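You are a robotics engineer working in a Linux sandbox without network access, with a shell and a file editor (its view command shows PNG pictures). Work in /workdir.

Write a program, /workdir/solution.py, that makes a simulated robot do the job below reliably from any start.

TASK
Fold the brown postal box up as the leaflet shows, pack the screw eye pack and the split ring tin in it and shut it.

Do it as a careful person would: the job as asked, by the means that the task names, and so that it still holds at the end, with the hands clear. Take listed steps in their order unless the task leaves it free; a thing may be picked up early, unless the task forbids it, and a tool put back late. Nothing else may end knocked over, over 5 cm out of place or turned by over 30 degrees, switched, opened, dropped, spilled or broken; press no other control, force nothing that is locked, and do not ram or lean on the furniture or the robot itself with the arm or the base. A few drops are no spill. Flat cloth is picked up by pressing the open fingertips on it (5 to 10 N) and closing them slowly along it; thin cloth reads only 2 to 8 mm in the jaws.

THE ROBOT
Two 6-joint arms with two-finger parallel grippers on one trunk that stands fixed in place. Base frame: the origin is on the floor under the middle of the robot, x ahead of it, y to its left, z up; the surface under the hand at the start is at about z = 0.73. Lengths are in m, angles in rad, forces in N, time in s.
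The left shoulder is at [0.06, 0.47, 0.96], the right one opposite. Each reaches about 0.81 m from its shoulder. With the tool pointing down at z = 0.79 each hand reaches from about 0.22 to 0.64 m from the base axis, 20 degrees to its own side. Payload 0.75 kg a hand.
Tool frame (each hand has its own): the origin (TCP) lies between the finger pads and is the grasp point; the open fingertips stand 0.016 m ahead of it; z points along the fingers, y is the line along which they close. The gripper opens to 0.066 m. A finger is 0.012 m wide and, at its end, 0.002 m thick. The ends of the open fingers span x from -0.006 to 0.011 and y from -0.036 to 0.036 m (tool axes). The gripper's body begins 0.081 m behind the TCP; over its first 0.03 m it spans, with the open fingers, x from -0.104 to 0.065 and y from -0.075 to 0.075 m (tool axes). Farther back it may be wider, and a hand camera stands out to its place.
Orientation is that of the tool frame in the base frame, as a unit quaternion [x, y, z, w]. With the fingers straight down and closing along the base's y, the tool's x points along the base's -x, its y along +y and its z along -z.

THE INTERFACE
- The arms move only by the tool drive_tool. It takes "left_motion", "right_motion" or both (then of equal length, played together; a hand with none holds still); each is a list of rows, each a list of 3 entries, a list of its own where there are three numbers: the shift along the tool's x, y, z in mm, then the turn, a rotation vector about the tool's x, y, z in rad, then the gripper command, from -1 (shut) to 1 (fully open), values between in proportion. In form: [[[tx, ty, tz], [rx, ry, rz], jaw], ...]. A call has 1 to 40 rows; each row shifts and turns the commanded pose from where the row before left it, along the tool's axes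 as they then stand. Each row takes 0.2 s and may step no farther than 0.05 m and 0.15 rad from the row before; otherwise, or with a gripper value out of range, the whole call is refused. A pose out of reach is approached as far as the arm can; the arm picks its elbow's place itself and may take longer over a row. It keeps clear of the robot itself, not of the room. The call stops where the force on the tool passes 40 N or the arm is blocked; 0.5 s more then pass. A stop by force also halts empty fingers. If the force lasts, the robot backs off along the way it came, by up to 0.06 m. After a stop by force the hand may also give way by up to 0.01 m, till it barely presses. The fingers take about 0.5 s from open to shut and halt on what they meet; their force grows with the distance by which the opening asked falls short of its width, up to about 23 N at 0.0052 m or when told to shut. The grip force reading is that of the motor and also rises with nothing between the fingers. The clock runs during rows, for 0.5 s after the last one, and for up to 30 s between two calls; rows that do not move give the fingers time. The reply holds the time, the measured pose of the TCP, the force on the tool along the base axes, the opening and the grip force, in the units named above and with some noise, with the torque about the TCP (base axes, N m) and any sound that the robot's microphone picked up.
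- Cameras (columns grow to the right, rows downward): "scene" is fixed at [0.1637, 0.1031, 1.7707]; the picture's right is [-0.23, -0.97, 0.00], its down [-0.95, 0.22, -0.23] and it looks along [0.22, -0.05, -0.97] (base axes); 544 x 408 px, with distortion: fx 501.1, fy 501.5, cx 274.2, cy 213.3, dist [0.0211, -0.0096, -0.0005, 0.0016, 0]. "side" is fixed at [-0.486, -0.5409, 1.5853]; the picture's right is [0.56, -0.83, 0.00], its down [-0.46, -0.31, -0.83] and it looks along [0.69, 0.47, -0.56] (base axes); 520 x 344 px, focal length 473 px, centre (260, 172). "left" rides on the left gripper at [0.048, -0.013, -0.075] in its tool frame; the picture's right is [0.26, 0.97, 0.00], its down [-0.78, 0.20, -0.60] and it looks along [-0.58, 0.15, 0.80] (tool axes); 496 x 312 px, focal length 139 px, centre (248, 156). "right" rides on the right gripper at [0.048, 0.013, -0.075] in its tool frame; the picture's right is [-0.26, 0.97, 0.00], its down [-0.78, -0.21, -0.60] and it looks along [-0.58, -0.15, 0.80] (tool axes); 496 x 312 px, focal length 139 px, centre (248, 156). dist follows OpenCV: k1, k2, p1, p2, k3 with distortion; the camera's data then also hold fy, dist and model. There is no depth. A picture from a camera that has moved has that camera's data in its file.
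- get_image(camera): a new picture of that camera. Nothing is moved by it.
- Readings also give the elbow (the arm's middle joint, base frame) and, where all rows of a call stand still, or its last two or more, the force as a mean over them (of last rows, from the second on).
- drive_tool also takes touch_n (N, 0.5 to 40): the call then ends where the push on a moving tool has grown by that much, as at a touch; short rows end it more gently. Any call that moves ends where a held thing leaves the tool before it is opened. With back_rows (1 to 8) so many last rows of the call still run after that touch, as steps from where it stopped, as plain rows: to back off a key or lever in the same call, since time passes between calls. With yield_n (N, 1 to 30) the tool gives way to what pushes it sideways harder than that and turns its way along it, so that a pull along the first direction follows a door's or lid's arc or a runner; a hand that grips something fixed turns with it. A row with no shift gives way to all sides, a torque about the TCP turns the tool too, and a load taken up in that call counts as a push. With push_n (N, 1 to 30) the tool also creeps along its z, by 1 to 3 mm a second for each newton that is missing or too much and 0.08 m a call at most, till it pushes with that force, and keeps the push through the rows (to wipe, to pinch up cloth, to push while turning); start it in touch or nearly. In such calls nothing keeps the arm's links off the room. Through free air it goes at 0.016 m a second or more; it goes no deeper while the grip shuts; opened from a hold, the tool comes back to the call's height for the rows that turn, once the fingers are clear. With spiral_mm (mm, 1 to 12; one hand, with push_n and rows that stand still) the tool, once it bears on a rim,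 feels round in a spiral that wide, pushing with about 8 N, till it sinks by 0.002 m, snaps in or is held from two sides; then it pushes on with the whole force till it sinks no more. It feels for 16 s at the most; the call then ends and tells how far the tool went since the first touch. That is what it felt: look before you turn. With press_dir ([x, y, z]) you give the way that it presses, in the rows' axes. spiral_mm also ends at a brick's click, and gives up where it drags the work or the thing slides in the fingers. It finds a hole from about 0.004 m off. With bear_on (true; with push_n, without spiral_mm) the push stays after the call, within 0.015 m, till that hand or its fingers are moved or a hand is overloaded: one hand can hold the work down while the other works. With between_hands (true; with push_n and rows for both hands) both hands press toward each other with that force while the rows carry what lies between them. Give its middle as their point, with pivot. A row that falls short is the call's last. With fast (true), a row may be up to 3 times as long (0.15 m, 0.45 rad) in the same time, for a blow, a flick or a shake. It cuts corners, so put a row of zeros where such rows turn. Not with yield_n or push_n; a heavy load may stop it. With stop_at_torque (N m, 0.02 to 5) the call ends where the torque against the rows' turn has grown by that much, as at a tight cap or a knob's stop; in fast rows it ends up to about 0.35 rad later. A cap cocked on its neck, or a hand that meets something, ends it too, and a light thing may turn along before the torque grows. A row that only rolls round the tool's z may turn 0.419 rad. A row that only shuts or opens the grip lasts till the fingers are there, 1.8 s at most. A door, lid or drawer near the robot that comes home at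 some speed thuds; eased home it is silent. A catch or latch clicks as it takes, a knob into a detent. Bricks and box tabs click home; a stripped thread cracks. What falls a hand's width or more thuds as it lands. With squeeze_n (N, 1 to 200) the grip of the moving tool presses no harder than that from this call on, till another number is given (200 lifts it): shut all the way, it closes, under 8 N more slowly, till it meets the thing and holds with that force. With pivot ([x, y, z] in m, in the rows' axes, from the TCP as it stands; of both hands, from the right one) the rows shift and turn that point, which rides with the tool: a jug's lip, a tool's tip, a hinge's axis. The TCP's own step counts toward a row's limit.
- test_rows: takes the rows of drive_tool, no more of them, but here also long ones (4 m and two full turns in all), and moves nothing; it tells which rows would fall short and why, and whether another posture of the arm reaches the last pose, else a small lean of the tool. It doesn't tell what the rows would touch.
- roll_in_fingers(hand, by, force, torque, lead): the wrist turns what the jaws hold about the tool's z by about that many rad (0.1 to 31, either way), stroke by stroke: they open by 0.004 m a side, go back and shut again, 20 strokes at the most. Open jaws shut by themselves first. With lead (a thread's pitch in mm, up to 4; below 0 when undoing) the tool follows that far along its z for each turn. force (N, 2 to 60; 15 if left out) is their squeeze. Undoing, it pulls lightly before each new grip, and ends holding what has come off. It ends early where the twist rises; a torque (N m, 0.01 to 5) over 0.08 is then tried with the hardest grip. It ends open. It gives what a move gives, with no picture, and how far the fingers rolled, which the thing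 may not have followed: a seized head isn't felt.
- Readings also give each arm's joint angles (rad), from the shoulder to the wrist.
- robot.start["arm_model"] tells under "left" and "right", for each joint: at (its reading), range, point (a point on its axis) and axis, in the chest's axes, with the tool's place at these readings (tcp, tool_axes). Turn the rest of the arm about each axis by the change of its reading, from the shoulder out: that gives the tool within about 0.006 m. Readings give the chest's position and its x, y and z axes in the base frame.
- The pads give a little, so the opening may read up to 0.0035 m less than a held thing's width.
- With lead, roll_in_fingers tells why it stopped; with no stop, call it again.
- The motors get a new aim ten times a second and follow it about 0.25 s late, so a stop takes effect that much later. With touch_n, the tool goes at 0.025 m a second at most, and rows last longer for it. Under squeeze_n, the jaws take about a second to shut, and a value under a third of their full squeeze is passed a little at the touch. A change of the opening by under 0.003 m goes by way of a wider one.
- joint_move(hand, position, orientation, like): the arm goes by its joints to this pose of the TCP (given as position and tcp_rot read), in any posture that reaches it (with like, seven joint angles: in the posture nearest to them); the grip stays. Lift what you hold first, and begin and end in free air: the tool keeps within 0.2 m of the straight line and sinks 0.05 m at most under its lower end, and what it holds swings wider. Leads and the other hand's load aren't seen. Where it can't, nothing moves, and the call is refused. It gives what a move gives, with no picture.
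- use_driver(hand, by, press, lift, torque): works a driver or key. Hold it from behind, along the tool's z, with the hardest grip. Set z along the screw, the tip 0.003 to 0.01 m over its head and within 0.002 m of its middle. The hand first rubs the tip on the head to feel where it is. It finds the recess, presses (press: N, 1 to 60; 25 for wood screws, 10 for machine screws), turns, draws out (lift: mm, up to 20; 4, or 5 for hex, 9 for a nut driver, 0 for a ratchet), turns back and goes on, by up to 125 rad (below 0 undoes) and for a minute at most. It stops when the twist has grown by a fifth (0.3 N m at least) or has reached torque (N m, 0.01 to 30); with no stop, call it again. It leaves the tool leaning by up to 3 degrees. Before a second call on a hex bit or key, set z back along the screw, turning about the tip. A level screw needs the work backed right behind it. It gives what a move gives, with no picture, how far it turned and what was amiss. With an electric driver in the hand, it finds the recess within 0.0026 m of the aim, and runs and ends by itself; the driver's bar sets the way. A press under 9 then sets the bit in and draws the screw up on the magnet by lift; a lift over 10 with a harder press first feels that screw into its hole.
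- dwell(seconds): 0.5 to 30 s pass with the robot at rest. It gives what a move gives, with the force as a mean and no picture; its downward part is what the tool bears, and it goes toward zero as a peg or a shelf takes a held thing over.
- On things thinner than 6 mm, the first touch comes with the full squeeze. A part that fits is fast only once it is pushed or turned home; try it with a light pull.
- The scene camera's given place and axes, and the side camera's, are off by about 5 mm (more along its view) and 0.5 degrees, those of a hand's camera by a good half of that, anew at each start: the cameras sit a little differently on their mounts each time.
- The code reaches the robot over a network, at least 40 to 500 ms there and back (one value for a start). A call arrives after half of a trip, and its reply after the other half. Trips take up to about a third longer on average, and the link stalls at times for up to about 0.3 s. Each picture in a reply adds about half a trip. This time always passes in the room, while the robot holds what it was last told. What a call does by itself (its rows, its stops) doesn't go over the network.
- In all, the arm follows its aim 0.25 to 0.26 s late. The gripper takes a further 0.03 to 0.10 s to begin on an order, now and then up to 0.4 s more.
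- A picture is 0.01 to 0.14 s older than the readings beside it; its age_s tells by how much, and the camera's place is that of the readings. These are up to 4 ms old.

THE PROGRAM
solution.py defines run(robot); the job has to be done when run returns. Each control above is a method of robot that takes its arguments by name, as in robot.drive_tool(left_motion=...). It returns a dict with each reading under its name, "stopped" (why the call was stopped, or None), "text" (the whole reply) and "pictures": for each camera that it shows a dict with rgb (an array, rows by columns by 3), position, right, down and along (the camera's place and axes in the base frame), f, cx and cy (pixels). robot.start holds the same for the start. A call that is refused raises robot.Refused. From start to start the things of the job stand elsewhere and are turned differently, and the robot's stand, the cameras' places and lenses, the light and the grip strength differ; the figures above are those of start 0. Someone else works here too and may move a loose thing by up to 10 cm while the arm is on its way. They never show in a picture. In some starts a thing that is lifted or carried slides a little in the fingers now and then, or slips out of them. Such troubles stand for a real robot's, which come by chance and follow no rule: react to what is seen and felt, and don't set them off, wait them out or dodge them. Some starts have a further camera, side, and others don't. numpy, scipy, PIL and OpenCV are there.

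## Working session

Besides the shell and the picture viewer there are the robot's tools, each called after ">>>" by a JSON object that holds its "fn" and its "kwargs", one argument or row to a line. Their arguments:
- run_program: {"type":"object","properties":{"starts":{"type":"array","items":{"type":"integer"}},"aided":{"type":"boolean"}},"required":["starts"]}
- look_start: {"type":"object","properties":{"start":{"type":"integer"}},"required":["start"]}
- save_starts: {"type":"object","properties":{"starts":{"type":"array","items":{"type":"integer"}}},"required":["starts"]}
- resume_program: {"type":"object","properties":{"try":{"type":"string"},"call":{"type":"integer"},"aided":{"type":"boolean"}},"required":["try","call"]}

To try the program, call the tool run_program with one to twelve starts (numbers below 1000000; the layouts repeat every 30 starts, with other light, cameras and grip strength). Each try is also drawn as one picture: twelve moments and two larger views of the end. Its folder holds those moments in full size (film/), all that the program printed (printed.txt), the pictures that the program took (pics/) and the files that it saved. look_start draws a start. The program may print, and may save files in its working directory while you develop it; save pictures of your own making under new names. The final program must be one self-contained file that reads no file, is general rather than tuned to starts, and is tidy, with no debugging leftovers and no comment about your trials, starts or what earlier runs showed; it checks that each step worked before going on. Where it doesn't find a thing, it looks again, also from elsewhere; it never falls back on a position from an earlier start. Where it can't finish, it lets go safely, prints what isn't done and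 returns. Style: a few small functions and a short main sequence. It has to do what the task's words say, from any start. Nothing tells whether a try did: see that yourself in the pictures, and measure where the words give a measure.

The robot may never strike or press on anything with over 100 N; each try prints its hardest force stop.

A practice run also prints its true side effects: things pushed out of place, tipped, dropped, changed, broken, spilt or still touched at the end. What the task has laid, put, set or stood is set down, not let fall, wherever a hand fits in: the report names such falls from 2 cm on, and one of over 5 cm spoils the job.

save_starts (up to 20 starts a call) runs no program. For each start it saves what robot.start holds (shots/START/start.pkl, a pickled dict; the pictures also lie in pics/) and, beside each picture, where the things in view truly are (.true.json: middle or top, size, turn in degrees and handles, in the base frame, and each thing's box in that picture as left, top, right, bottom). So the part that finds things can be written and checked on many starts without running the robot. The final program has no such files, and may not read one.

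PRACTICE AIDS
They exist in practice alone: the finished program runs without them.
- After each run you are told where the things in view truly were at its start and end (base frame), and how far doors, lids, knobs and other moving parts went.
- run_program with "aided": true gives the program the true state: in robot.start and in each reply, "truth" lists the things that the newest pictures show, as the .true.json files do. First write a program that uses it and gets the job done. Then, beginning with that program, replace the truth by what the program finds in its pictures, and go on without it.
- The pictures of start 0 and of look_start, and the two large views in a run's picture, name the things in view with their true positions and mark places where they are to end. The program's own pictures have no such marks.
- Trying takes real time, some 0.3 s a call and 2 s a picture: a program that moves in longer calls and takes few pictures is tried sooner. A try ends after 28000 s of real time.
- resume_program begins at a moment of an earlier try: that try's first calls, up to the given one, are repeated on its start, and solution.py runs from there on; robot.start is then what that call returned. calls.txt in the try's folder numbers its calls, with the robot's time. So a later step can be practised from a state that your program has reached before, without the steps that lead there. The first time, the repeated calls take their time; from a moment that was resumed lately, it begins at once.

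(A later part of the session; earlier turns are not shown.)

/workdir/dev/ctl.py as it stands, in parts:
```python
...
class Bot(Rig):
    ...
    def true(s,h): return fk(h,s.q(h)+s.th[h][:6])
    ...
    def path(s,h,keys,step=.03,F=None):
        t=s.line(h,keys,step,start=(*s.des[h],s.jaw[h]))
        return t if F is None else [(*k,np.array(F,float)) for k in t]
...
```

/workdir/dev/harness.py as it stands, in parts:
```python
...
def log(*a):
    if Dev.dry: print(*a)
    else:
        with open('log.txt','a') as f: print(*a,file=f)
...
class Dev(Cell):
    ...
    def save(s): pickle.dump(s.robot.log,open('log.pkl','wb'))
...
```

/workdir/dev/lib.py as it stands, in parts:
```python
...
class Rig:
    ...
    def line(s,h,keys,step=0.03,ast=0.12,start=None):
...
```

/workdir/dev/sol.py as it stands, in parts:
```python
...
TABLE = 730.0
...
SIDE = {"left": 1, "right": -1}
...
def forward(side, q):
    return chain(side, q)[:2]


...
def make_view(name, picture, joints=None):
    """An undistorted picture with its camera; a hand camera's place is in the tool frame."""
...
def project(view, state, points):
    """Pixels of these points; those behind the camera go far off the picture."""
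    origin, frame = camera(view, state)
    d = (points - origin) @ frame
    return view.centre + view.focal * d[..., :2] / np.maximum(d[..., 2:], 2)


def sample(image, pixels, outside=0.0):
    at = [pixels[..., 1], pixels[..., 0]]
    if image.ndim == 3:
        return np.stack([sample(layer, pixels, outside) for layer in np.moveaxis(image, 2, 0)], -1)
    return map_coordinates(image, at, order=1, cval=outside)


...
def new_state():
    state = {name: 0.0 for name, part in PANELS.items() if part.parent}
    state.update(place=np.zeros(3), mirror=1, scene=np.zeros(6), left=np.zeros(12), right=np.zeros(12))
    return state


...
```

```bash
cd /workdir; for s in 36 37 40; do echo "== $s"; cat runs/065_start$s/log.txt | cut -c1-170 | sed -n '1,200p' | grep -v locate | head -60; done
```

```text
== 36
[0] find the flat box
  look 28 [446.  40. 183.] off [ 0.4 -3.3 -0.3] 
  look 31 [445.  40. 183.] off [ 0.3 -3.1 -0.3] 
MARK 1 call 31 t 59
[1] make room beside the pack
  pick 39 w 47.8 tip [575.7 324.1   3.1] [575. 325.   8. 117.   0.]
  look 47 [446.  40. 183.] off [ 0.6 -2.9 -0.2] 
MARK 2 call 47 t 106
[2] make room beside the tin
  look 56 [446.  40. 183.] off [ 0.6 -2.7 -0.3] 
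MARK 3 call 56 t 115
[3] fold up the far side
  look 67 [389.  47. 180.] off [ 0.  -2.1  0.3] 
  look 78 [375.  50. 179.] off [ 0.1 -2.2  0.5] 
  look 85 [370.  52. 181.] off [ 0.2 -2.6  0.1] fs=14/10
  look 99 [371.  51. 181.] off [ 0.3 -3.9 -0. ] fs=91/90 ffe=-35 fbe=-35
MARK 4 call 99 t 208
[4] fold up the near side
  look 110 [422.   4. 175.] off [ 0.5 -3.2  0.6] 
  look 117 [422.   3. 175.] off [-0.1 -3.7  0.6] ns=1/3
  look 123 [423.   3. 175.] off [-0.1 -3.6  0.1] ns=1/6
  look 129 [422.   4. 175.] off [-0.5 -3.3  0.2] ns=1/5
  look 135 [422.   3. 175.] off [-0.4 -2.7  0.2] ns=1/4
  look 141 [424.   3. 174.] off [ 0.3 -3.1  0.6] ns=1/4
  look 148 [424.   3. 174.] off [ 0.6 -2.8  0.5] ns=1/3
  TROUBLE the near side does not come off the table
[4] fold up the near side
  look 155 [423.   3. 174.] off [-0.3 -3.4  0.6] ns=0/4
  look 161 [423.   3. 174.] off [ 0.3 -3.4  0.5] ns=0/4
  look 167 [423.   3. 174.] off [ 0.4 -3.5  0.6] ns=0/3
  look 173 [423.   3. 174.] off [ 0.1 -3.4  0.5] ns=0/3
  look 179 [423.   2. 174.] off [ 0.3 -3.6  0.6] ns=0/6
  look 186 [424.   2. 174.] off [ 1.1 -3.6  0.6] ns=0/4
  TROUBLE the near side does not come off the table
[4] fold up the near side
  look 193 [423.   2. 174.] off [-0.2 -2.6  0.6] ns=0/5
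  look 199 [423.   2. 174.] off [-0.2 -2.9  0.6] ns=0/4
  look 205 [422.   2. 174.] off [-0.3 -3.   0.6] ns=0/5
  look 211 [423.   2. 174.] off [-0.1 -3.2  0.7] ns=0/5
  look 217 [423.   2. 174.] off [-0.1 -3.3  0.7] ns=0/4
  look 224 [424.   2. 174.] off [ 1.1 -2.6  0.7] ns=0/1
  TROUBLE the near side does not come off the table
== 37
[0] find the flat box
  look 28 [461.  83. 154.] off [-4.7 -0.8 -0.7] 
  look 31 [461.  83. 154.] off [-4.8 -0.8 -0.7] 
MARK 1 call 31 t 54
[1] make room beside the pack
  pick 39 w 47.6 tip [549.3 332.5   2.6] [ 555.  330.    9. -127.    0.]
  look 47 [461.  84. 154.] off [-5.5 -0.1 -0.7] 
MARK 2 call 47 t 97
[2] make room beside the tin
  pick 55 w 52.8 tip [ 502.6 -366.7    3.3] [ 504. -369.    9.  -57.    0.]
  look 63 [461.  84. 154.] off [-5.4 -0.3 -0.7] 
MARK 3 call 63 t 119
[3] fold up the far side
  look 74 [413.  50. 171.] off [-4.   0.6  0.2] 
  look 85 [393.  46. 175.] off [-4.8  1.5 -0.2] 
  look 96 [380.  52. 178.] off [-4.4  1.3 -0.2] 
  look 103 [372.  56. 180.] off [-4.3  1.6  0.2] fs=24/21
  look 117 [374.  55. 180.] off [-4.4  1.1 -0.7] fs=91/90 ffe=-36 fbe=-36
MARK 4 call 117 t 224
[4] fold up the near side
  look 128 [420.   2. 175.] off [-4.1  1.   0.1] 
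  look 135 [419.   3. 175.] off [-5.1  1.1  0.2] ns=0/-1
  look 141 [419.   3. 175.] off [-5.1  1.2  0.2] ns=0/-1
  look 147 [419.   2. 175.] off [-5.   0.9  0.2] ns=0/-1
  look 153 [419.   3. 175.] off [-5.1  1.   0.2] ns=0/-0
  look 159 [419.   3. 175.] off [-4.1  1.2  0.2] ns=0/-1
  look 166 [420.   2. 175.] off [-4.   0.9  0.2] ns=0/3
  TROUBLE the near side does not come off the table
[4] fold up the near side
  look 173 [419.   3. 175.] off [-5.3  1.5  0.2] ns=0/1
  look 179 [419.   3. 175.] off [-5.2  1.4  0.3] ns=0/-1
  look 185 [419.   3. 175.] off [-4.3  1.5  0.2] ns=0/-0
  look 191 [419.   2. 175.] off [-4.   1.1  0.2] ns=0/-3
  look 197 [419.   3. 175.] off [-4.4  1.4  0.3] ns=0/-3
  look 204 [420.   2. 175.] off [-2.9  0.9  0.2] ns=0/3
  TROUBLE the near side does not come off the table
[4] fold up the near side
  look 211 [419.   2. 175.] off [-4.5  0.8  0.3] ns=0/-2
  look 217 [418.   2. 175.] off [-4.9  0.7 -0.6] ns=0/3
  look 223 [418.   2. 175.] off [-4.8  1.4 -0.7] ns=0/0
  look 229 [418.   2. 175.] off [-5.   1.5 -0.7] ns=0/-1
  look 235 [418.   2. 175.] off [-5.   1.3 -0.7] ns=0/-1
  look 242 [419.   1. 175.] off [-4.5  0.8 -0.7] ns=0/3
  TROUBLE the near side does not come off the table
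== 40
[0] find the flat box
  look 28 [412.  77. 164.] off [ 1.8  4.5 -0.9] 
  look 31 [412.  77. 164.] off [ 1.8  4.5 -0.9] 
MARK 1 call 31 t 55
[1] make room beside the pack
  look 40 [412.  77. 164.] off [ 1.9  5.  -0.9] 
MARK 2 call 40 t 78
[2] make room beside the tin
  pick 48 w 52.7 tip [ 480.9 -342.7    4.7] [ 472. -348.    8. -176.    0.]
  ! 49 stopped in row 8 (right hand): the held thing left the tool; the commanded pose is now the measured one []
  look 56 [412.  77. 164.] off [ 1.9  4.5 -0.9] 
  TROUBLE the split ring tin slipped out of the fingers
[2] make room beside the tin
  pick 64 w 52.5 tip [ 480.3 -355.5    9.6] [ 465. -363.    9. -174.    0.]
  look 72 [412.  77. 164.] off [ 1.8  4.8 -0.9] 
MARK 3 call 72 t 121
[3] fold up the far side
  look 83 [419.  61. 166.] off [ 2.9  5.3 -0.3] 
  look 94 [418.  49. 169.] off [ 2.4  4.3 -0.5] 
  look 105 [419.  45. 170.] off [ 2.5  4.2 -0.3] 
  look 116 [414.  46. 170.] off [ 3.   4.9 -0.5] 
  look 127 [404.  47. 172.] off [2.8 4.7 0.1] 
  look 130 [405.  47. 172.] off [2.9 4.7 0.1] fs=0/0
  TROUBLE the box does not slide into place
[3] fold up the far side
  look 141 [397.  51. 174.] off [ 2.8  3.9 -0.6] 
  look 152 [397.  46. 176.] off [3.5 4.  0. ] 
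  look 163 [386.  49. 176.] off [ 3.8  3.9 -0. ] 
  look 170 [386.  49. 176.] off [3.3 3.9 0. ] fs=0/-0
  look 176 [386.  48. 176.] off [ 3.3  3.6 -0.9] fs=0/2
  look 182 [385.  48. 176.] off [ 3.1  3.5 -0.8] fs=0/2
  look 188 [383.  50. 176.] off [ 3.6  3.9 -0.1] fs=11/10
  look 202 [381.  51. 177.] off [ 3.   3.7 -0.7] fs=85/90 ffe=-8 fbe=-8
MARK 4 call 202 t 354
[4] fold up the near side
  look 213 [392.  19. 179.] off [ 3.4  3.6 -0.6] 
  look 224 [397.   6. 180.] off [ 3.7  4.  -0.6] 
  look 235 [398.  -1. 179.] off [ 3.4  4.1 -0.1] 
  look 246 [401.   2. 180.] off [ 4.4  4.1 -0.6] 
  look 257 [399.   8. 179.] off [ 3.7  4.1 -0.8] 
  look 260 [399.   8. 179.] off [ 3.8  4.2 -0.8] ns=0/2
  TROUBLE the box does not slide into place
[4] fold up the near side
  look 271 [398.  -2. 179.] off [ 3.8  4.2 -0.8] 
  look 282 [403.   2. 179.] off [ 3.4  3.8 -0.1] 
  look 293 [405.  -4. 179.] off [ 4.   4.2 -0.6] 
  look 304 [403.   8. 178.] off [ 3.5  3.8 -0.8] 
  look 315 [404.   0. 178.] off [ 3.5  4.2 -0.7] 
  look 318 [404.   0. 178.] off [ 3.7  4.2 -0.7] ns=0/1
  TROUBLE the box does not slide into place
[4] fold up the near side
  look 329 [406.  -0. 178.] off [ 4.1  4.  -0.5] 
  look 340 [403.   4. 177.] off [ 4.   3.6 -0.2] 
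  look 351 [410.  -3. 178.] off [ 4.5  3.7 -0.6] 
  look 358 [409.  -3. 178.] off [ 4.   3.7 -0.7] ns=0/0
  look 364 [409.  -3. 178.] off [ 4.3  3.7 -0.8] ns=0/-2
  look 370 [409.  -4. 178.] off [ 3.9  3.5 -0.7] ns=0/-0
  look 376 [409.  -3. 178.] off [ 3.9  4.  -0.7] ns=0/-1
  look 382 [409.  -3. 178.] off [ 3.4  4.  -0.6] ns=0/3
  look 389 [409.  -3. 178.] off [ 3.6  3.9 -0.8] ns=0/1
```

```bash
cd /workdir; python3 tmp/tr.py 065_start36 78 86 fs; python3 tmp/tr.py 065_start36 110 130 ns;  echo; python3 tmp/tr.py 065_start37 96 104 fs; python3 tmp/tr.py 065_start37 128 147 ns; echo; python3 tmp/tr.py 065_start40 163 189 fs; python3 tmp/tr.py 065_start40 351 370 ns
```

```text
79  B31 [49 25  5] w0 [ 4  5 20] fs=0.1  
80  F21 [-128    2    6] w66 [ 9 -6  3] fs=0.1  
81  F10 [-121   -1    7] w66 [-5 -6  8] fs=0.1  
82  F4 [-119   -2   16] w66 [-25   5  -6] fs=8.1  
83  F10 [-87  -2 101] w66 [ 2 -1 -6] fs=13.9  
86  F10 [-130   -2    7] w66 [12 -7  4] fs=13.9  
111  B32 [-43  25   4] w0 [-4 -3 19] ns=0.4  
112  F22 [132  -0   5] w66 [ 6 -8  4] ns=0.4  
113  F11 [128  -3   1] w66 [17 -5  6] ns=0.4  
114  F4 [128  -4   2] w66 [ 13   6 -21] ns=0.4  
115  F10 [ 88  -1 101] w66 [-0 -1 -6] ns=0.6  
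118  F10 [132   1   6] w66 [ 6 -6  3] ns=0.6  
119  F11 [127  -4   1] w66 [20 -7  9] ns=0.5  
120  F4 [127  -4   1] w66 [ 10   7 -20] ns=0.5  
121  F10 [ 88  -1 102] w66 [ 0 -2 -6] ns=1.3  
124  F10 [133   1   6] w66 [ 5 -6  4] ns=1.3  
125  F10 [128  -3   1] w66 [ 23 -11   8] ns=1.3  
126  F4 [128  -4   2] w66 [ 14   5 -20] ns=1.3  
127  F10 [ 89  -1 101] w66 [ 0 -1 -6] ns=1.3  
130  F10 [132   2   7] w66 [ 6 -6  4] ns=1.3  

97  B32 [46 24  6] w0 [-1  0 20] fs=0.1  
98  F21 [-128    1    7] w66 [15 -9  5] fs=0.1  
99  F10 [-122   -1    7] w66 [-2 -8  8] fs=0.1  
100  F4 [-118   -2   13] w66 [-18   2  -6] fs=5.6  
101  F10 [-90  -3 103] w66 [-3  3 -5] fs=24.4  
104  F9 [-128   -4   13] w66 [12 -7  5] fs=24.4  
129  B32 [-43  25   5] w0 [ 4  3 21] ns=0.3  
130  F22 [130   0   8] w66 [ 3 -6  4] ns=0.3  
131  F10 [128  -4   3] w66 [ 22 -10  10] ns=0.3  
132  F4 [128  -5   4] w66 [ 10   7 -18] ns=0.3  
133  F10 [ 89  -2 102] w66 [-1 -1 -5] ns=0.3  
136  F10 [130  -1   7] w66 [ 3 -8  4] ns=0.3  
137  F10 [126  -5   3] w66 [20 -9 10] ns=0.3  
138  F4 [127  -6   3] w66 [ 10   4 -18] ns=0.3  
139  F10 [ 88  -2 102] w66 [-1 -1 -6] ns=0.3  
142  F10 [132  -1   7] w66 [ 5 -6  4] ns=0.3  
143  F11 [127  -5   3] w66 [ 21 -12  10] ns=0.3  
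144  F4 [127  -5   3] w66 [ 10   6 -18] ns=0.3  
145  F10 [ 89  -1 103] w66 [-1  0 -5] ns=0.3  

164  B32 [39 26  5] w0 [-0 -1 20] fs=0.0  
165  F21 [-134    4   16] w66 [ 20 -11   5] fs=0.0  
166  F10 [-114    5   10] w66 [-20   4   6] fs=-0.0  
167  F4 [-84  31  17] w66 [-11   8  -7] fs=0.0  
168  F10 [-91   0 112] w66 [ 1 -1 -5] fs=0.0  
171  F11 [-135    1   16] w66 [ 18 -10   4] fs=0.0  
172  F11 [-111    8   10] w66 [-13  -1   8] fs=-0.0  
173  F4 [-83  32  17] w66 [-13  10  -5] fs=0.0  
174  F10 [-91   1 112] w66 [ 0 -0 -6] fs=0.0  
177  F11 [-135   -0   17] w66 [ 16 -10   5] fs=0.0  
178  F11 [-111    7   11] w66 [  5 -10   8] fs=-0.0  
179  F4 [-86  33  18] w66 [-19  14  -7] fs=0.0  
180  F10 [-91   3 111] w66 [-1  0 -6] fs=0.0  
183  F11 [-136    2   16] w66 [ 19 -10   5] fs=0.0  
184  F10 [-120   -0    8] w66 [-16   1   5] fs=-0.0  
185  F4 [-119   -0   17] w66 [-21   5  -8] fs=8.6  
186  F10 [-90   1 111] w66 [-1 -0 -6] fs=10.9  
189  F10 [-136    1   17] w66 [18 -9  4] fs=10.9  
352  B32 [-51  26   6] w0 [ 3  3 19] ns=0.1  
353  F22 [128   5  19] w66 [ 3 -5  5] ns=0.1  
354  F11 [ 81 -16  17] w66 [ 6 -5  1] ns=0.1  
355  F4 [ 78 -11  33] w66 [ 0  1 -5] ns=0.1  
356  F10 [ 86   3 113] w66 [-1 -1 -5] ns=0.1  
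359  F10 [128   3  18] w66 [ 5 -9  5] ns=0.1  
360  F10 [ 79 -14  18] w66 [ 4 -4  1] ns=0.1  
361  F4 [ 77 -12  33] w66 [-0  0 -5] ns=0.1  
362  F10 [ 86  -0 113] w66 [ 0 -1 -5] ns=0.1  
365  F10 [126   4  18] w66 [ 5 -8  4] ns=0.1  
366  F10 [ 81 -15  18] w66 [ 4 -7  1] ns=0.1  
367  F4 [ 77 -11  33] w66 [ 0 -1 -5] ns=0.1  
368  F10 [ 88   2 113] w66 [ 0 -1 -6] ns=0.1  
```

```bash
cd /workdir; for s in 30 31 32 34 35 39 41 44 58; do echo "== $s"; cat runs/065_start$s/log.txt | grep -E '^\[|=|TROUBLE' | sed -E 's/  look [0-9]+ \[[^]]*\] off \[[^]]*\] /  /' | tr '\n' ' ' | sed -E 's/\[([0-9]+)\] [a-z ]+/\n[\1] /g' | cut -c1-260 | tail -n +4; echo; done
```

```text
== 30
[2] TROUBLE the split ring tin slipped out of the fingers 
[2] TROUBLE the fingers missed the split ring tin 
[2] 
[3] =0/0   fs=8/11   fs=86/90 ffe=-10 fbe=-10 
[4] =0/-0   TROUBLE the box does not slide into place 
[4] =4/4   ns=29/28   ns=90/90 nfe=-30 nbe=-30 
[5] =84 nbe=87/87 fs=78 fbe=86/87 
[6] =92 nfe=87/87 fs=86 ffe=87/87 
[7] =0/-0   fw=0/-1   fw=0/-1   fw=-0/-0   fw=-0/-0   fw=0/2 wt=-0/-0 iw=0/-4   TROUBLE the front wall does not come off the table 
[7] =0/1   fw=-0/1   fw=-0/1   fw=-0/2   fw=-0/1   fw=0/2 wt=-0/-0 iw=0/-4   TROUBLE the front wall does not come off the table 
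[7] =0/1   fw=-0/1   fw=-0/1   fw=2/3   fw=2/3   fw=2/3 wt=-1/-0 iw=-0/-2   TROUBLE the front wall does not come off the table 

== 31
[2] 
[3] =14/14   fs=87/90 ffe=-15 fbe=-15 
[4] =7/6   ns=29/27   ns=90/84 nfe=-36 nbe=-36 
[5] =82 nbe=86/87 fs=80 fbe=86/87 
[6] =92 nfe=87/87 fs=88 ffe=86/87 
[7] =0/1   fw=-0/1   fw=-0/1   fw=1/1   fw=0/1   fw=0/1 wt=-0/0 iw=-0/-1   TROUBLE the front wall does not come off the table 
[7] =0/1 iw=2   fw=1/2   fw=1/2   fw=23/23   fw=90/90 wt=80/85 iw=99/95 nfe=90 ffe=90 
[8] 's tabs   wt=82 iw=97 
[9] =0/4   TROUBLE the box does not slide into place 
[9] =0/5   TROUBLE the box does not slide into place 
[9] =0/4   TROUBLE the box does not slide into place 

== 32
[2] 
[3] =16/17   fs=90/90 ffe=-33 fbe=-33 
[4] =7/10   ns=90/90 nfe=-32 nbe=-32 
[5] =81 nbe=88/87 fs=82 fbe=87/87 
[6] =91 nfe=88/87 fs=92 ffe=87/87 
[7] =1/0   fw=23/24   fw=90/90 wt=80/85 iw=99/95 ffe=90 
[8] 's tabs   wt=87 iw=92 
[9] =0/4   nearwing=0/6   nearwing=0/5   nearwing=0/5   nearwing=0/2   nearwing=0/48   TROUBLE the near wing does not come off the table 
[9] =0/90 
[10] =0/96   TROUBLE the box does not slide into place 
[10] =0/96   TROUBLE the box does not slide into place 
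[10] =0/96 
[11] =0/0   flap=0/0   flap=0/0   flap=0/0   flap=0/0   flap=0/-1   TROUBLE the flap does not come off the table 
[11] =0/0   flap=0/0   flap=0/0   flap=0/0   flap=0/0   flap=0/-3   TROUBLE the flap does not come off the table 
[11] =0/0   flap=0/0   flap=0/0   flap=0/0   flap=0/0   flap=0/-2   TROUBLE the flap does not come off the table 

== 34
[2] 
[3] =24/25   fs=90/90 ffe=-32 fbe=-32 
[4] =6/7   ns=26/19   ns=92/84 nfe=-37 nbe=-37 
[5] =82 nbe=87/87 fs=82 fbe=88/87 
[6] =92 nfe=88/87 fs=91 ffe=86/87 
[7] =-0/-1   fw=2/3 wt=3   fw=23/25   fw=90/90 wt=81/85 iw=98/95 ffe=90 
[8] 's tabs   wt=88 iw=91 
[9] =0/5   TROUBLE the box does not slide into place 
[9] =0/6   TROUBLE the box does not slide into place 
[9] =0/5   TROUBLE the box does not slide into place 

== 35
[2] 
[3] =11/5   fs=34/34   fs=90/84 ffe=-32 fbe=-32 
[4] =0/4   ns=8/10   ns=90/90 nfe=-35 nbe=-35 
[5] =82 nbe=88/87 fs=81 fbe=87/87 
[6] =92 nfe=86/87 fs=91 ffe=87/87 
[7] =0/1 iw=3   fw=24/24 iw=0 ns=89   fw=90/90 wt=80/85 iw=99/95 nfe=90 ffe=90 
[8] 's tabs   wt=85 iw=95 
[9] =0/1   nearwing=0/-1   nearwing=0/-0   nearwing=0/-1   nearwing=0/-2   nearwing=0/17   TROUBLE the near wing does not come off the table 
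[9] =0/18   TROUBLE the near wing stands at 18 degrees 
[9] =0/14   TROUBLE the near wing stands at 14 degrees 

== 39
[2] 
[3] =14/14   fs=88/90 ffe=-23 fbe=-23 
[4] =7/7   ns=28/26   ns=90/84 nfe=-34 nbe=-34 
[5] =82 nbe=87/87 fs=81 fbe=87/87 
[6] =92 nfe=86/87 fs=89 ffe=86/87 
[7] =0/-0   fw=0/-0   fw=0/-1   fw=0/-0   fw=23/23 ns=89   fw=90/90 wt=80/85 iw=99/95 nfe=90 ffe=90 
[8] 's tabs   wt=89 iw=90 
[9] =0/-7   nearwing=13/15   nearwing=95/96 
[10] =26/28   farwing=99/96 
[11] =9/9   flap=62/63 
[12] 
[13] 
[14] =88/89 lid=95/91 flap=85/88 nbe=90 fbe=90 END bw=88 fbe=90 ffe=90 fs=90 farwing=97 flap=85 fw=90 iw=91 lid=95 nbe=90 nfe=90 ns=90 nearwing=94 wt=88 

== 41
[2] 
[3] =25/10   fs=88/90 ffe=-17 fbe=-17 
[4] =8/16   ns=90/90 nfe=-27 nbe=-27 
[5] =80 nbe=86/87 fs=81 fbe=87/87 
[6] =91 nfe=87/87 fs=89 ffe=87/87 
[7] =0/-0   fw=0/0   fw=0/0   fw=23/23   fw=90/90 wt=80/85 iw=99/95 nfe=90 ffe=90 
[8] 's tabs   wt=90 iw=90 
[9] =12/13   nearwing=97/96 
[10] =26/19   farwing=98/96 
[11] =19/12   flap=66/66 
[12] 
[13] 
[14] =88/89 lid=95/91 flap=85/88 nbe=90 fbe=90 END bw=88 fbe=90 ffe=90 fs=90 farwing=97 flap=85 fw=90 iw=91 lid=95 nbe=90 nfe=90 ns=90 nearwing=96 wt=88 

== 44
[2] 
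[3] =7/7   fs=37/10   fs=86/84 ffe=-13 fbe=-13 
[4] =0/1   ns=6/7   ns=29/30   ns=90/90 nfe=-32 nbe=-32 
[5] =81 nbe=88/87 fs=82 fbe=85/87 
[6] =92 nfe=87/87 fs=87 ffe=86/87 
[7] =0/0   fw=0/1   fw=23/24   fw=90/84 wt=80/85 iw=99/95 nfe=90 fs=90 ffe=90 
[8] 's tabs   wt=86 iw=94 
[9] =0/3   TROUBLE the box does not slide into place 
[9] =0/2   nearwing=0/-0   nearwing=0/-1   nearwing=0/1   nearwing=0/2   nearwing=0/4   TROUBLE the near wing does not come off the table 
[9] =0/1   nearwing=0/1   nearwing=0/1   nearwing=0/0   nearwing=0/0   nearwing=0/6   TROUBLE the near wing does not come off the table 

== 58
[2] 
[3] =24/22   fs=92/90 ffe=-37 fbe=-37 
[4] =4/3   ns=24/23   ns=91/84 nfe=-35 nbe=-35 
[5] =82 nbe=88/87 fs=83 fbe=89/87 
[6] =92 nfe=89/87 fs=92 ffe=87/87 
[7] =1/0   fw=24/24   fw=90/90 wt=80/85 iw=99/95 ffe=90 
[8] 's tabs   wt=90 iw=90 
[9] =8/5   nearwing=30/27   nearwing=95/96 
[10] =28/26   farwing=97/96 
[11] =8/9   flap=63/63 
[12] 
[13] 
[14] =88/89 lid=95/91 flap=85/88 nbe=90 END bw=88 fbe=90 ffe=90 fs=90 farwing=96 flap=85 fw=90 iw=90 lid=95 nbe=90 nfe=90 ns=90 nearwing=94 wt=90 
```

```bash
cd /workdir; cat tmp/pic.py; ls runs/065_start36 runs/065_start36/film | head -40; grep -n "" runs/065_start34/log.txt | sed -n '/\[9\]/,$p' | cut -c1-140 | head -24; grep -c '!' runs/065_start*/log.txt; grep '!' runs/065_start3[0-5]/log.txt | cut -c1-190
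```

```text
# montage of logged pictures by call number, with the believed outline: pic.py RUN calls...
import sys,pickle; sys.path.insert(0,'/workdir/dev')
from sol import *
from PIL import Image,ImageDraw
L={e['call']:e for e in pickle.load(open(f'runs/{sys.argv[1]}/log.pkl','rb'))}
ims=[]
for a in sys.argv[2:]:
    e=L[int(a)];cam=e['args']['camera'];im=Image.fromarray(np.uint8(e['r']['pictures'][cam]['rgb']));ImageDraw.Draw(im).text((2,2),f'{a} {cam}',fill='yellow');ims.append(im)
cols=min(3,len(ims));M=Image.new('RGB',(544*cols,408*((len(ims)+cols-1)//cols)))
for k,i in enumerate(ims): M.paste(i,(k%cols*544,k//cols*408))
M.save('tmp/m.png')
runs/065_start36:
calls.txt
film
film.png
log.pkl
log.txt
marks.pkl
pics
printed.txt
solution.py

runs/065_start36/film:
00_0s.png
01_45s.png
02_68s.png
03_110s.png
04_152s.png
05_197s.png
06_229s.png
07_300s.png
08_373s.png
09_435s.png
10_459s.png
11_488s.png
46:[9] fold up the near wing
47:  look 276 [412. 109. 176.] off [-0.7  0.9  0.2] 
48:  look 287 [413. 108. 176.] off [-1.3  0.4  0.3] 
49:  look 298 [413. 109. 176.] off [-0.9  0.6  0.4] 
50:  look 309 [414. 108. 176.] off [-1.4  0.6  0.3] 
51:  look 320 [414. 108. 176.] off [-0.6  0.7  0.5] 
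52:  look 323 [415. 108. 176.] off [-0.4  0.7  0.5] nearwing=0/5
53:  TROUBLE the box does not slide into place
54:[9] fold up the near wing
55:  look 334 [415. 107. 176.] off [-1.2  1.1  0.5] 
56:  look 345 [415. 108. 176.] off [-1.2  1.4  0.5] 
57:  look 356 [416. 107. 176.] off [-1.5  0.6 -0.5] 
58:  look 367 [416. 106. 175.] off [-2.   0.9 -0.4] 
59:  look 378 [418. 105. 175.] off [-0.9  1.2 -0.1] 
60:  look 381 [418. 105. 175.] off [-0.7  1.1 -0.1] nearwing=0/6
61:  TROUBLE the box does not slide into place
62:[9] fold up the near wing
63:  look 392 [418. 105. 175.] off [-2.   0.7 -0.2] 
64:  look 403 [419. 104. 175.] off [-1.2  1.  -0.2] 
65:  look 414 [420. 103. 175.] off [-0.8  0.2 -0.1] 
66:  look 425 [421. 103. 175.] off [-1.7  0.5  0.1] 
67:  look 436 [423. 102. 175.] off [-1.3  0.9  0.2] 
68:  look 439 [423. 102. 175.] off [-1.5  0.5  0.2] nearwing=0/5
69:  TROUBLE the box does not slide into place
runs/065_start30/log.txt:1
runs/065_start31/log.txt:2
runs/065_start32/log.txt:3
runs/065_start34/log.txt:3
runs/065_start35/log.txt:2
runs/065_start36/log.txt:0
runs/065_start37/log.txt:0
runs/065_start39/log.txt:1
runs/065_start40/log.txt:1
runs/065_start41/log.txt:1
runs/065_start44/log.txt:2
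runs/065_start58/log.txt:1
runs/065_start30/log.txt:  ! 56 stopped in row 8 (right hand): the held thing left the tool; the commanded pose is now the measured one []
runs/065_start31/log.txt:  ! 297 stopped in row 1 (left hand): the held thing left the tool; the commanded pose is now the measured one []
runs/065_start31/log.txt:  ! 310 None ['heard: click, click']
runs/065_start32/log.txt:  ! 219 stopped in row 26 (left hand): the held thing left the tool; the commanded pose is now the measured one []
runs/065_start32/log.txt:  ! 220 stopped in row 1 (left hand): the held thing left the tool; the commanded pose is now the measured one []
runs/065_start32/log.txt:  ! 229 None ['heard: click, click']
runs/065_start34/log.txt:  ! 242 stopped in row 26 (left hand): the held thing left the tool; the commanded pose is now the measured one []
runs/065_start34/log.txt:  ! 243 stopped in row 1 (left hand): the held thing left the tool; the commanded pose is now the measured one []
runs/065_start34/log.txt:  ! 251 None ['heard: click, click']
runs/065_start35/log.txt:  ! 235 stopped in row 26 (left hand): the held thing left the tool; the commanded pose is now the measured one []
runs/065_start35/log.txt:  ! 244 None ['heard: click, click']
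```

```bash
cd /workdir; cat > tmp/sync.py <<'E'
# pose read at each visit of the rest pose, and round stops
import sys,pickle; sys.path.insert(0,'/workdir/dev')
from harness import *
for run in sys.argv[1:]:
    L=pickle.load(open(f'runs/{run}/log.pkl','rb'));print(run);last=None
    for k,e in enumerate(L):
        r=e['r']
        if r.get('stopped'):
            print('  stop',e['call'],[ (np.array(x['r'][n+'_position'])*1000).round(1) for n in SIDE for x in (L[k-1],e) if n+'_position' in x['r']],r['text'][:0])
        if 'state' in e and e['args']['camera']=='scene' and not e['pressing']:
            st=e['state'];o=[]
            for n,s in SIDE.items():
                p,R=forward(s,e['joints'][n]+st[n][:6]);o.append(p-[315,320*s,930])
            o=np.hstack(o)
            if abs(o).max()<40 and (last is None or abs(o-last).max()>3): print('  ',e['call'],o);last=o
E
python3 tmp/sync.py 065_start40 065_start30 065_start34 065_start35 065_start39; python3 tmp/pic.py 065_start36 108 109 115; cp tmp/m.png tmp/m1.png; python3 tmp/pic.py 065_start37 126 127 134
```

```text
065_start40
   3 [-1.7 -0.5 -5.  -1.5  0.9 -4.4]
   26 [-7.7  2.6 -4.9 -3.7  1.5 -2.9]
   33 [-25.4  29.8  -0.1 -25.3 -30.6  -1.8]
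   38 [ 0.7  0.7 -0.3  0.4  0.2 -0.1]
   42 [-26.2  30.1  -0.6 -26.  -30.4  -1.3]
  stop 49 [array([287.7, 345.6, 930.5]), array([287.9, 345.5, 930.6]), array([ 478.1, -347.9,  748.8]), array([ 430.8, -451.7,  764.8])] 
   54 [ 3.3 -1.3  3.8  4.1  0.7  1.8]
   58 [-23.6  30.3   2.  -22.3 -30.5   1.1]
   70 [ 2.6  0.   3.9  4.2 -1.5  4.5]
   139 [ 2.3  0.2  4.4  7.4 -0.6 -0. ]
   222 [ 4.8 -3.1  4.5  5.9 -2.1  1.2]
   255 [ 1.7 -1.8  6.   5.1  0.4  2.8]
   291 [ 3.5 -1.8  5.7  6.5 -0.9 -1.2]
   349 [ 4.6 -1.5  9.   6.9  1.5 -0.8]
   387 [ 3.3 -1.   6.7  5.4 -1.5 -0.5]
065_start30
   3 [-1.6 -0.3 -4.3 -1.7  0.8 -5.1]
   26 [ -2.   -7.1   1.2 -17.   -7.5  -9.8]
   33 [-26.1  29.5  -0.  -26.2 -30.4  -1.4]
   45 [-0.1  1.3  0.7 -0.5 -1.  -1.5]
   49 [-27.1  30.3  -0.8 -25.8 -29.9  -2.1]
  stop 56 [array([286.7, 357.3, 930.3]), array([286.9, 357.2, 930.5]), array([ 429.5, -310.4,  749.2]), array([ 428.9, -415.8,  764.7])] 
   61 [ 3.  -0.7  4.4  2.3  0.9  0.9]
   65 [-23.6  28.9   2.6 -22.5 -29.    1.3]
   76 [ 3.2 -0.7  4.7  3.   0.4  0.2]
   80 [-23.2  28.5   2.1 -22.  -29.1   0.8]
   92 [ 2.9 -0.6  4.7  3.1  0.8  1.2]
   210 [ 0.3 -4.   4.5  3.5  0.1  0.8]
   358 [-1.8 -4.8  4.7  2.5  2.1  4.1]
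   432 [-3.9 -8.8  2.4  2.1  3.   2.6]
   469 [-7.9 -9.9 -0.1  2.8  3.   3.3]
065_start34
   3 [-0.8 -0.7 -4.7 -1.   0.4 -4.3]
   26 [-10.5  -1.4  -4.7 -11.2   0.5  -4.7]
   33 [-25.2  30.   -1.3 -26.3 -30.9  -1.5]
   45 [ 0.7  0.4 -0.5 -0.1 -1.1 -0.8]
   49 [-26.1  29.9  -1.6 -26.1 -31.4  -2. ]
   61 [ 0.1  0.3  0.8  0.   0.1 -1.4]
   219 [-0.7 -3.  -1.  -2.   0.7 -2.3]
  stop 242 [array([404.4, 222. , 779. ]), array([401.9,  71.1, 763.8]), array([391.1, -32.9, 742.4]), array([391.3, -32.6, 743. ])] 
  stop 243 [array([401.9,  71.1, 763.8]), array([401.8,  70.8, 764.2]), array([391.3, -32.6, 743. ]), array([391.3, -32.3, 743.4])] 
   257 [ 2.5 -0.3  4.4  1.3  0.5  4.4]
   354 [ 1.5 -0.9  4.3  2.3  4.3  4.8]
065_start35
   3 [-2.3 -0.9 -4.9 -1.5  0.8 -4.2]
   26 [ 9.9 -1.7  4.3  4.7 -7.6 -0.1]
   33 [-26.7  31.2   1.5 -25.8 -30.2  -0.7]
   38 [-1.   1.5  1.6 -0.5 -0.2  0.7]
   42 [-26.7  30.6  -2.2 -26.1 -30.8  -0.7]
   54 [-0.5  0.8 -1.8 -0.7  0.4 -0.6]
   92 [ 0.1 -1.5  1.6 -1.9 -0.6 -2.1]
   141 [ 0.8 -0.5 -2.1 -0.4  0.4 -1.5]
   218 [-0.4 -2.5  1.6  0.8 -0.6 -1.7]
  stop 235 [array([421.5, 234.9, 783.6]), array([399.5,  67.6, 768.7]), array([398. , -34.7, 750. ]), array([398.7, -34.2, 750.5])] 
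   250 [ 4.1 -1.1  3.8  2.6  0.3  4.7]
   267 [ 1.6 -0.4  9.  -0.7  1.6  3. ]
   278 [ 4.2 -2.6  4.4 -1.8  1.   4.8]
   300 [ 4.  -0.2  6.1  1.2  2.1  7.9]
   338 [ 0.8 -0.5  5.9 -1.1 -2.3  5.1]
   349 [ 2.4 -3.6  5.2  1.6 -1.9  5.3]
   360 [ 5.2  0.8  6.7 -1.1 -1.2  1.2]
   371 [ 2.  -4.6  8.7  1.3 -5.1  7. ]
   382 [ 1.5 -0.1  9.1  1.  -0.7  4.6]
   408 [ 4.5 -1.3  5.6 -0.9 -1.2  5.3]
065_start39
   3 [-2.  -0.5 -5.5 -1.7  0.4 -4.8]
   26 [ 2.1  2.5 -0.7  3.3 -1.2 -0.5]
   33 [-25.   29.7  -1.1 -25.4 -29.7  -0.8]
   45 [-0.3  0.  -0.6  0.7 -1.2  0.4]
   49 [-25.3  29.8  -1.3 -24.7 -29.1  -1.8]
   61 [-0.6  1.4 -0.6 -0.3 -0.9 -0. ]
   265 [ 4.9  3.2 -5.6  0.7 -1.2 -0.8]
   331 [ 4.7  0.8 -1.6 -0.7 -1.2 -2.7]
   384 [ 1.4  1.2 -1.7 -0.6 -0.8 -2.1]
   388 [-25.   31.5  -4.2 -26.4 -31.4  -0.9]
   410 [ 2.6  3.4 -3.5 -1.  -2.1 -0.4]
   414 [-24.3  32.6  -4.  -26.9 -29.7  -2.1]
   436 [ 2.   4.4 -3.  -3.2 -3.4 -1.2]Traceback (most recent call last):
  File "/workdir/tmp/pic.py", line 8, in <module>
    e=L[int(a)];cam=e['args']['camera'];im=Image.fromarray(np.uint8(e['r']['pictures'][cam]['rgb']));ImageDraw.Draw(im).text((2,2),f'{a} {cam}',fill='yellow');ims.append(im)
                    ~~~~~~~~~^^^^^^^^^^
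KeyError: 'camera'
```

View /workdir/runs/065_start36/film/07_300s.png

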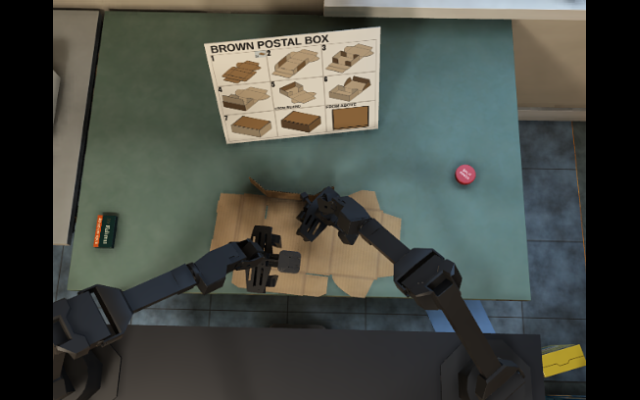

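```bash
cd /workdir; ls shots | tr '\n' ' '; ls shots/3 shots/3/pics; python3 -c "
import json,glob
f=glob.glob('shots/3/pics/*scene*.true.json')[0]
d=json.load(open(f))
for t in (d if isinstance(d,list) else d.get('things',d)):
    if 'postal box ' not in t['name']: print(t)
"
```

```text
0 1 10 11 12 13 14 15 16 17 18 19 2 20 21 22 23 24 25 26 27 28 29 3 4 5 6 7 8 9 shots/3:
pics
start.pkl

shots/3/pics:
000_left.json
000_left.png
000_left.true.json
000_right.json
000_right.png
000_right.true.json
000_scene.json
000_scene.png
000_scene.true.json
000_side.json
000_side.png
000_side.true.json
{'name': 'brown postal box', 'centre': [0.346, -0.012, 0.731], 'size': [0.193, 0.133, 0.003], 'yaw': 147.0, 'tilt': 0, 'foot_top_z': [0.73, 0.733], 'box': [199, 186, 307, 298]}
{'name': 'screw eye pack', 'centre': [0.49, 0.289, 0.738], 'size': [0.085, 0.048, 0.017], 'yaw': -160.0, 'tilt': 0, 'foot_top_z': [0.73, 0.747], 'box': [96, 147, 123, 177]}
{'name': 'split ring tin', 'centre': [0.265, -0.452, 0.738], 'size': [0.054, 0.054, 0.017], 'yaw': 176.0, 'tilt': 0, 'foot_top_z': [0.73, 0.747], 'box': [458, 270, 487, 298]}
```

```bash
cd /workdir; cat > tmp/edge.py <<'E'
import sys,pickle; sys.path.insert(0,'/workdir/dev')
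from sol import *
from PIL import Image,ImageDraw
ims=[]
for s in range(30):
    S=pickle.load(open(f'shots/{s}/start.pkl','rb'));v=make_view('scene',S['pictures']['scene']);st=new_state()
    xs,ys=np.arange(700,150,-2.5),np.arange(400,-400,-2.5)
    P=np.stack(np.broadcast_arrays(xs[:,None],ys[None],TABLE),-1)
    im=Image.fromarray(np.uint8(np.clip(sample(v.rgb,project(v,st,P))*1.3,0,255)));d=ImageDraw.Draw(im)
    for x in (250,550): d.line([(0,(700-x)/2.5),(40,(700-x)/2.5)],fill='red');d.line([(280,(700-x)/2.5),(320,(700-x)/2.5)],fill='red')
    d.text((2,2),str(s),fill='yellow');ims.append(im)
M=Image.new('RGB',(320*6,220*5))
for k,i in enumerate(ims): M.paste(i,(k%6*320,k//6*220))
M.save('tmp/m.png')
E
python3 tmp/edge.py
```

```text
(no output)
```

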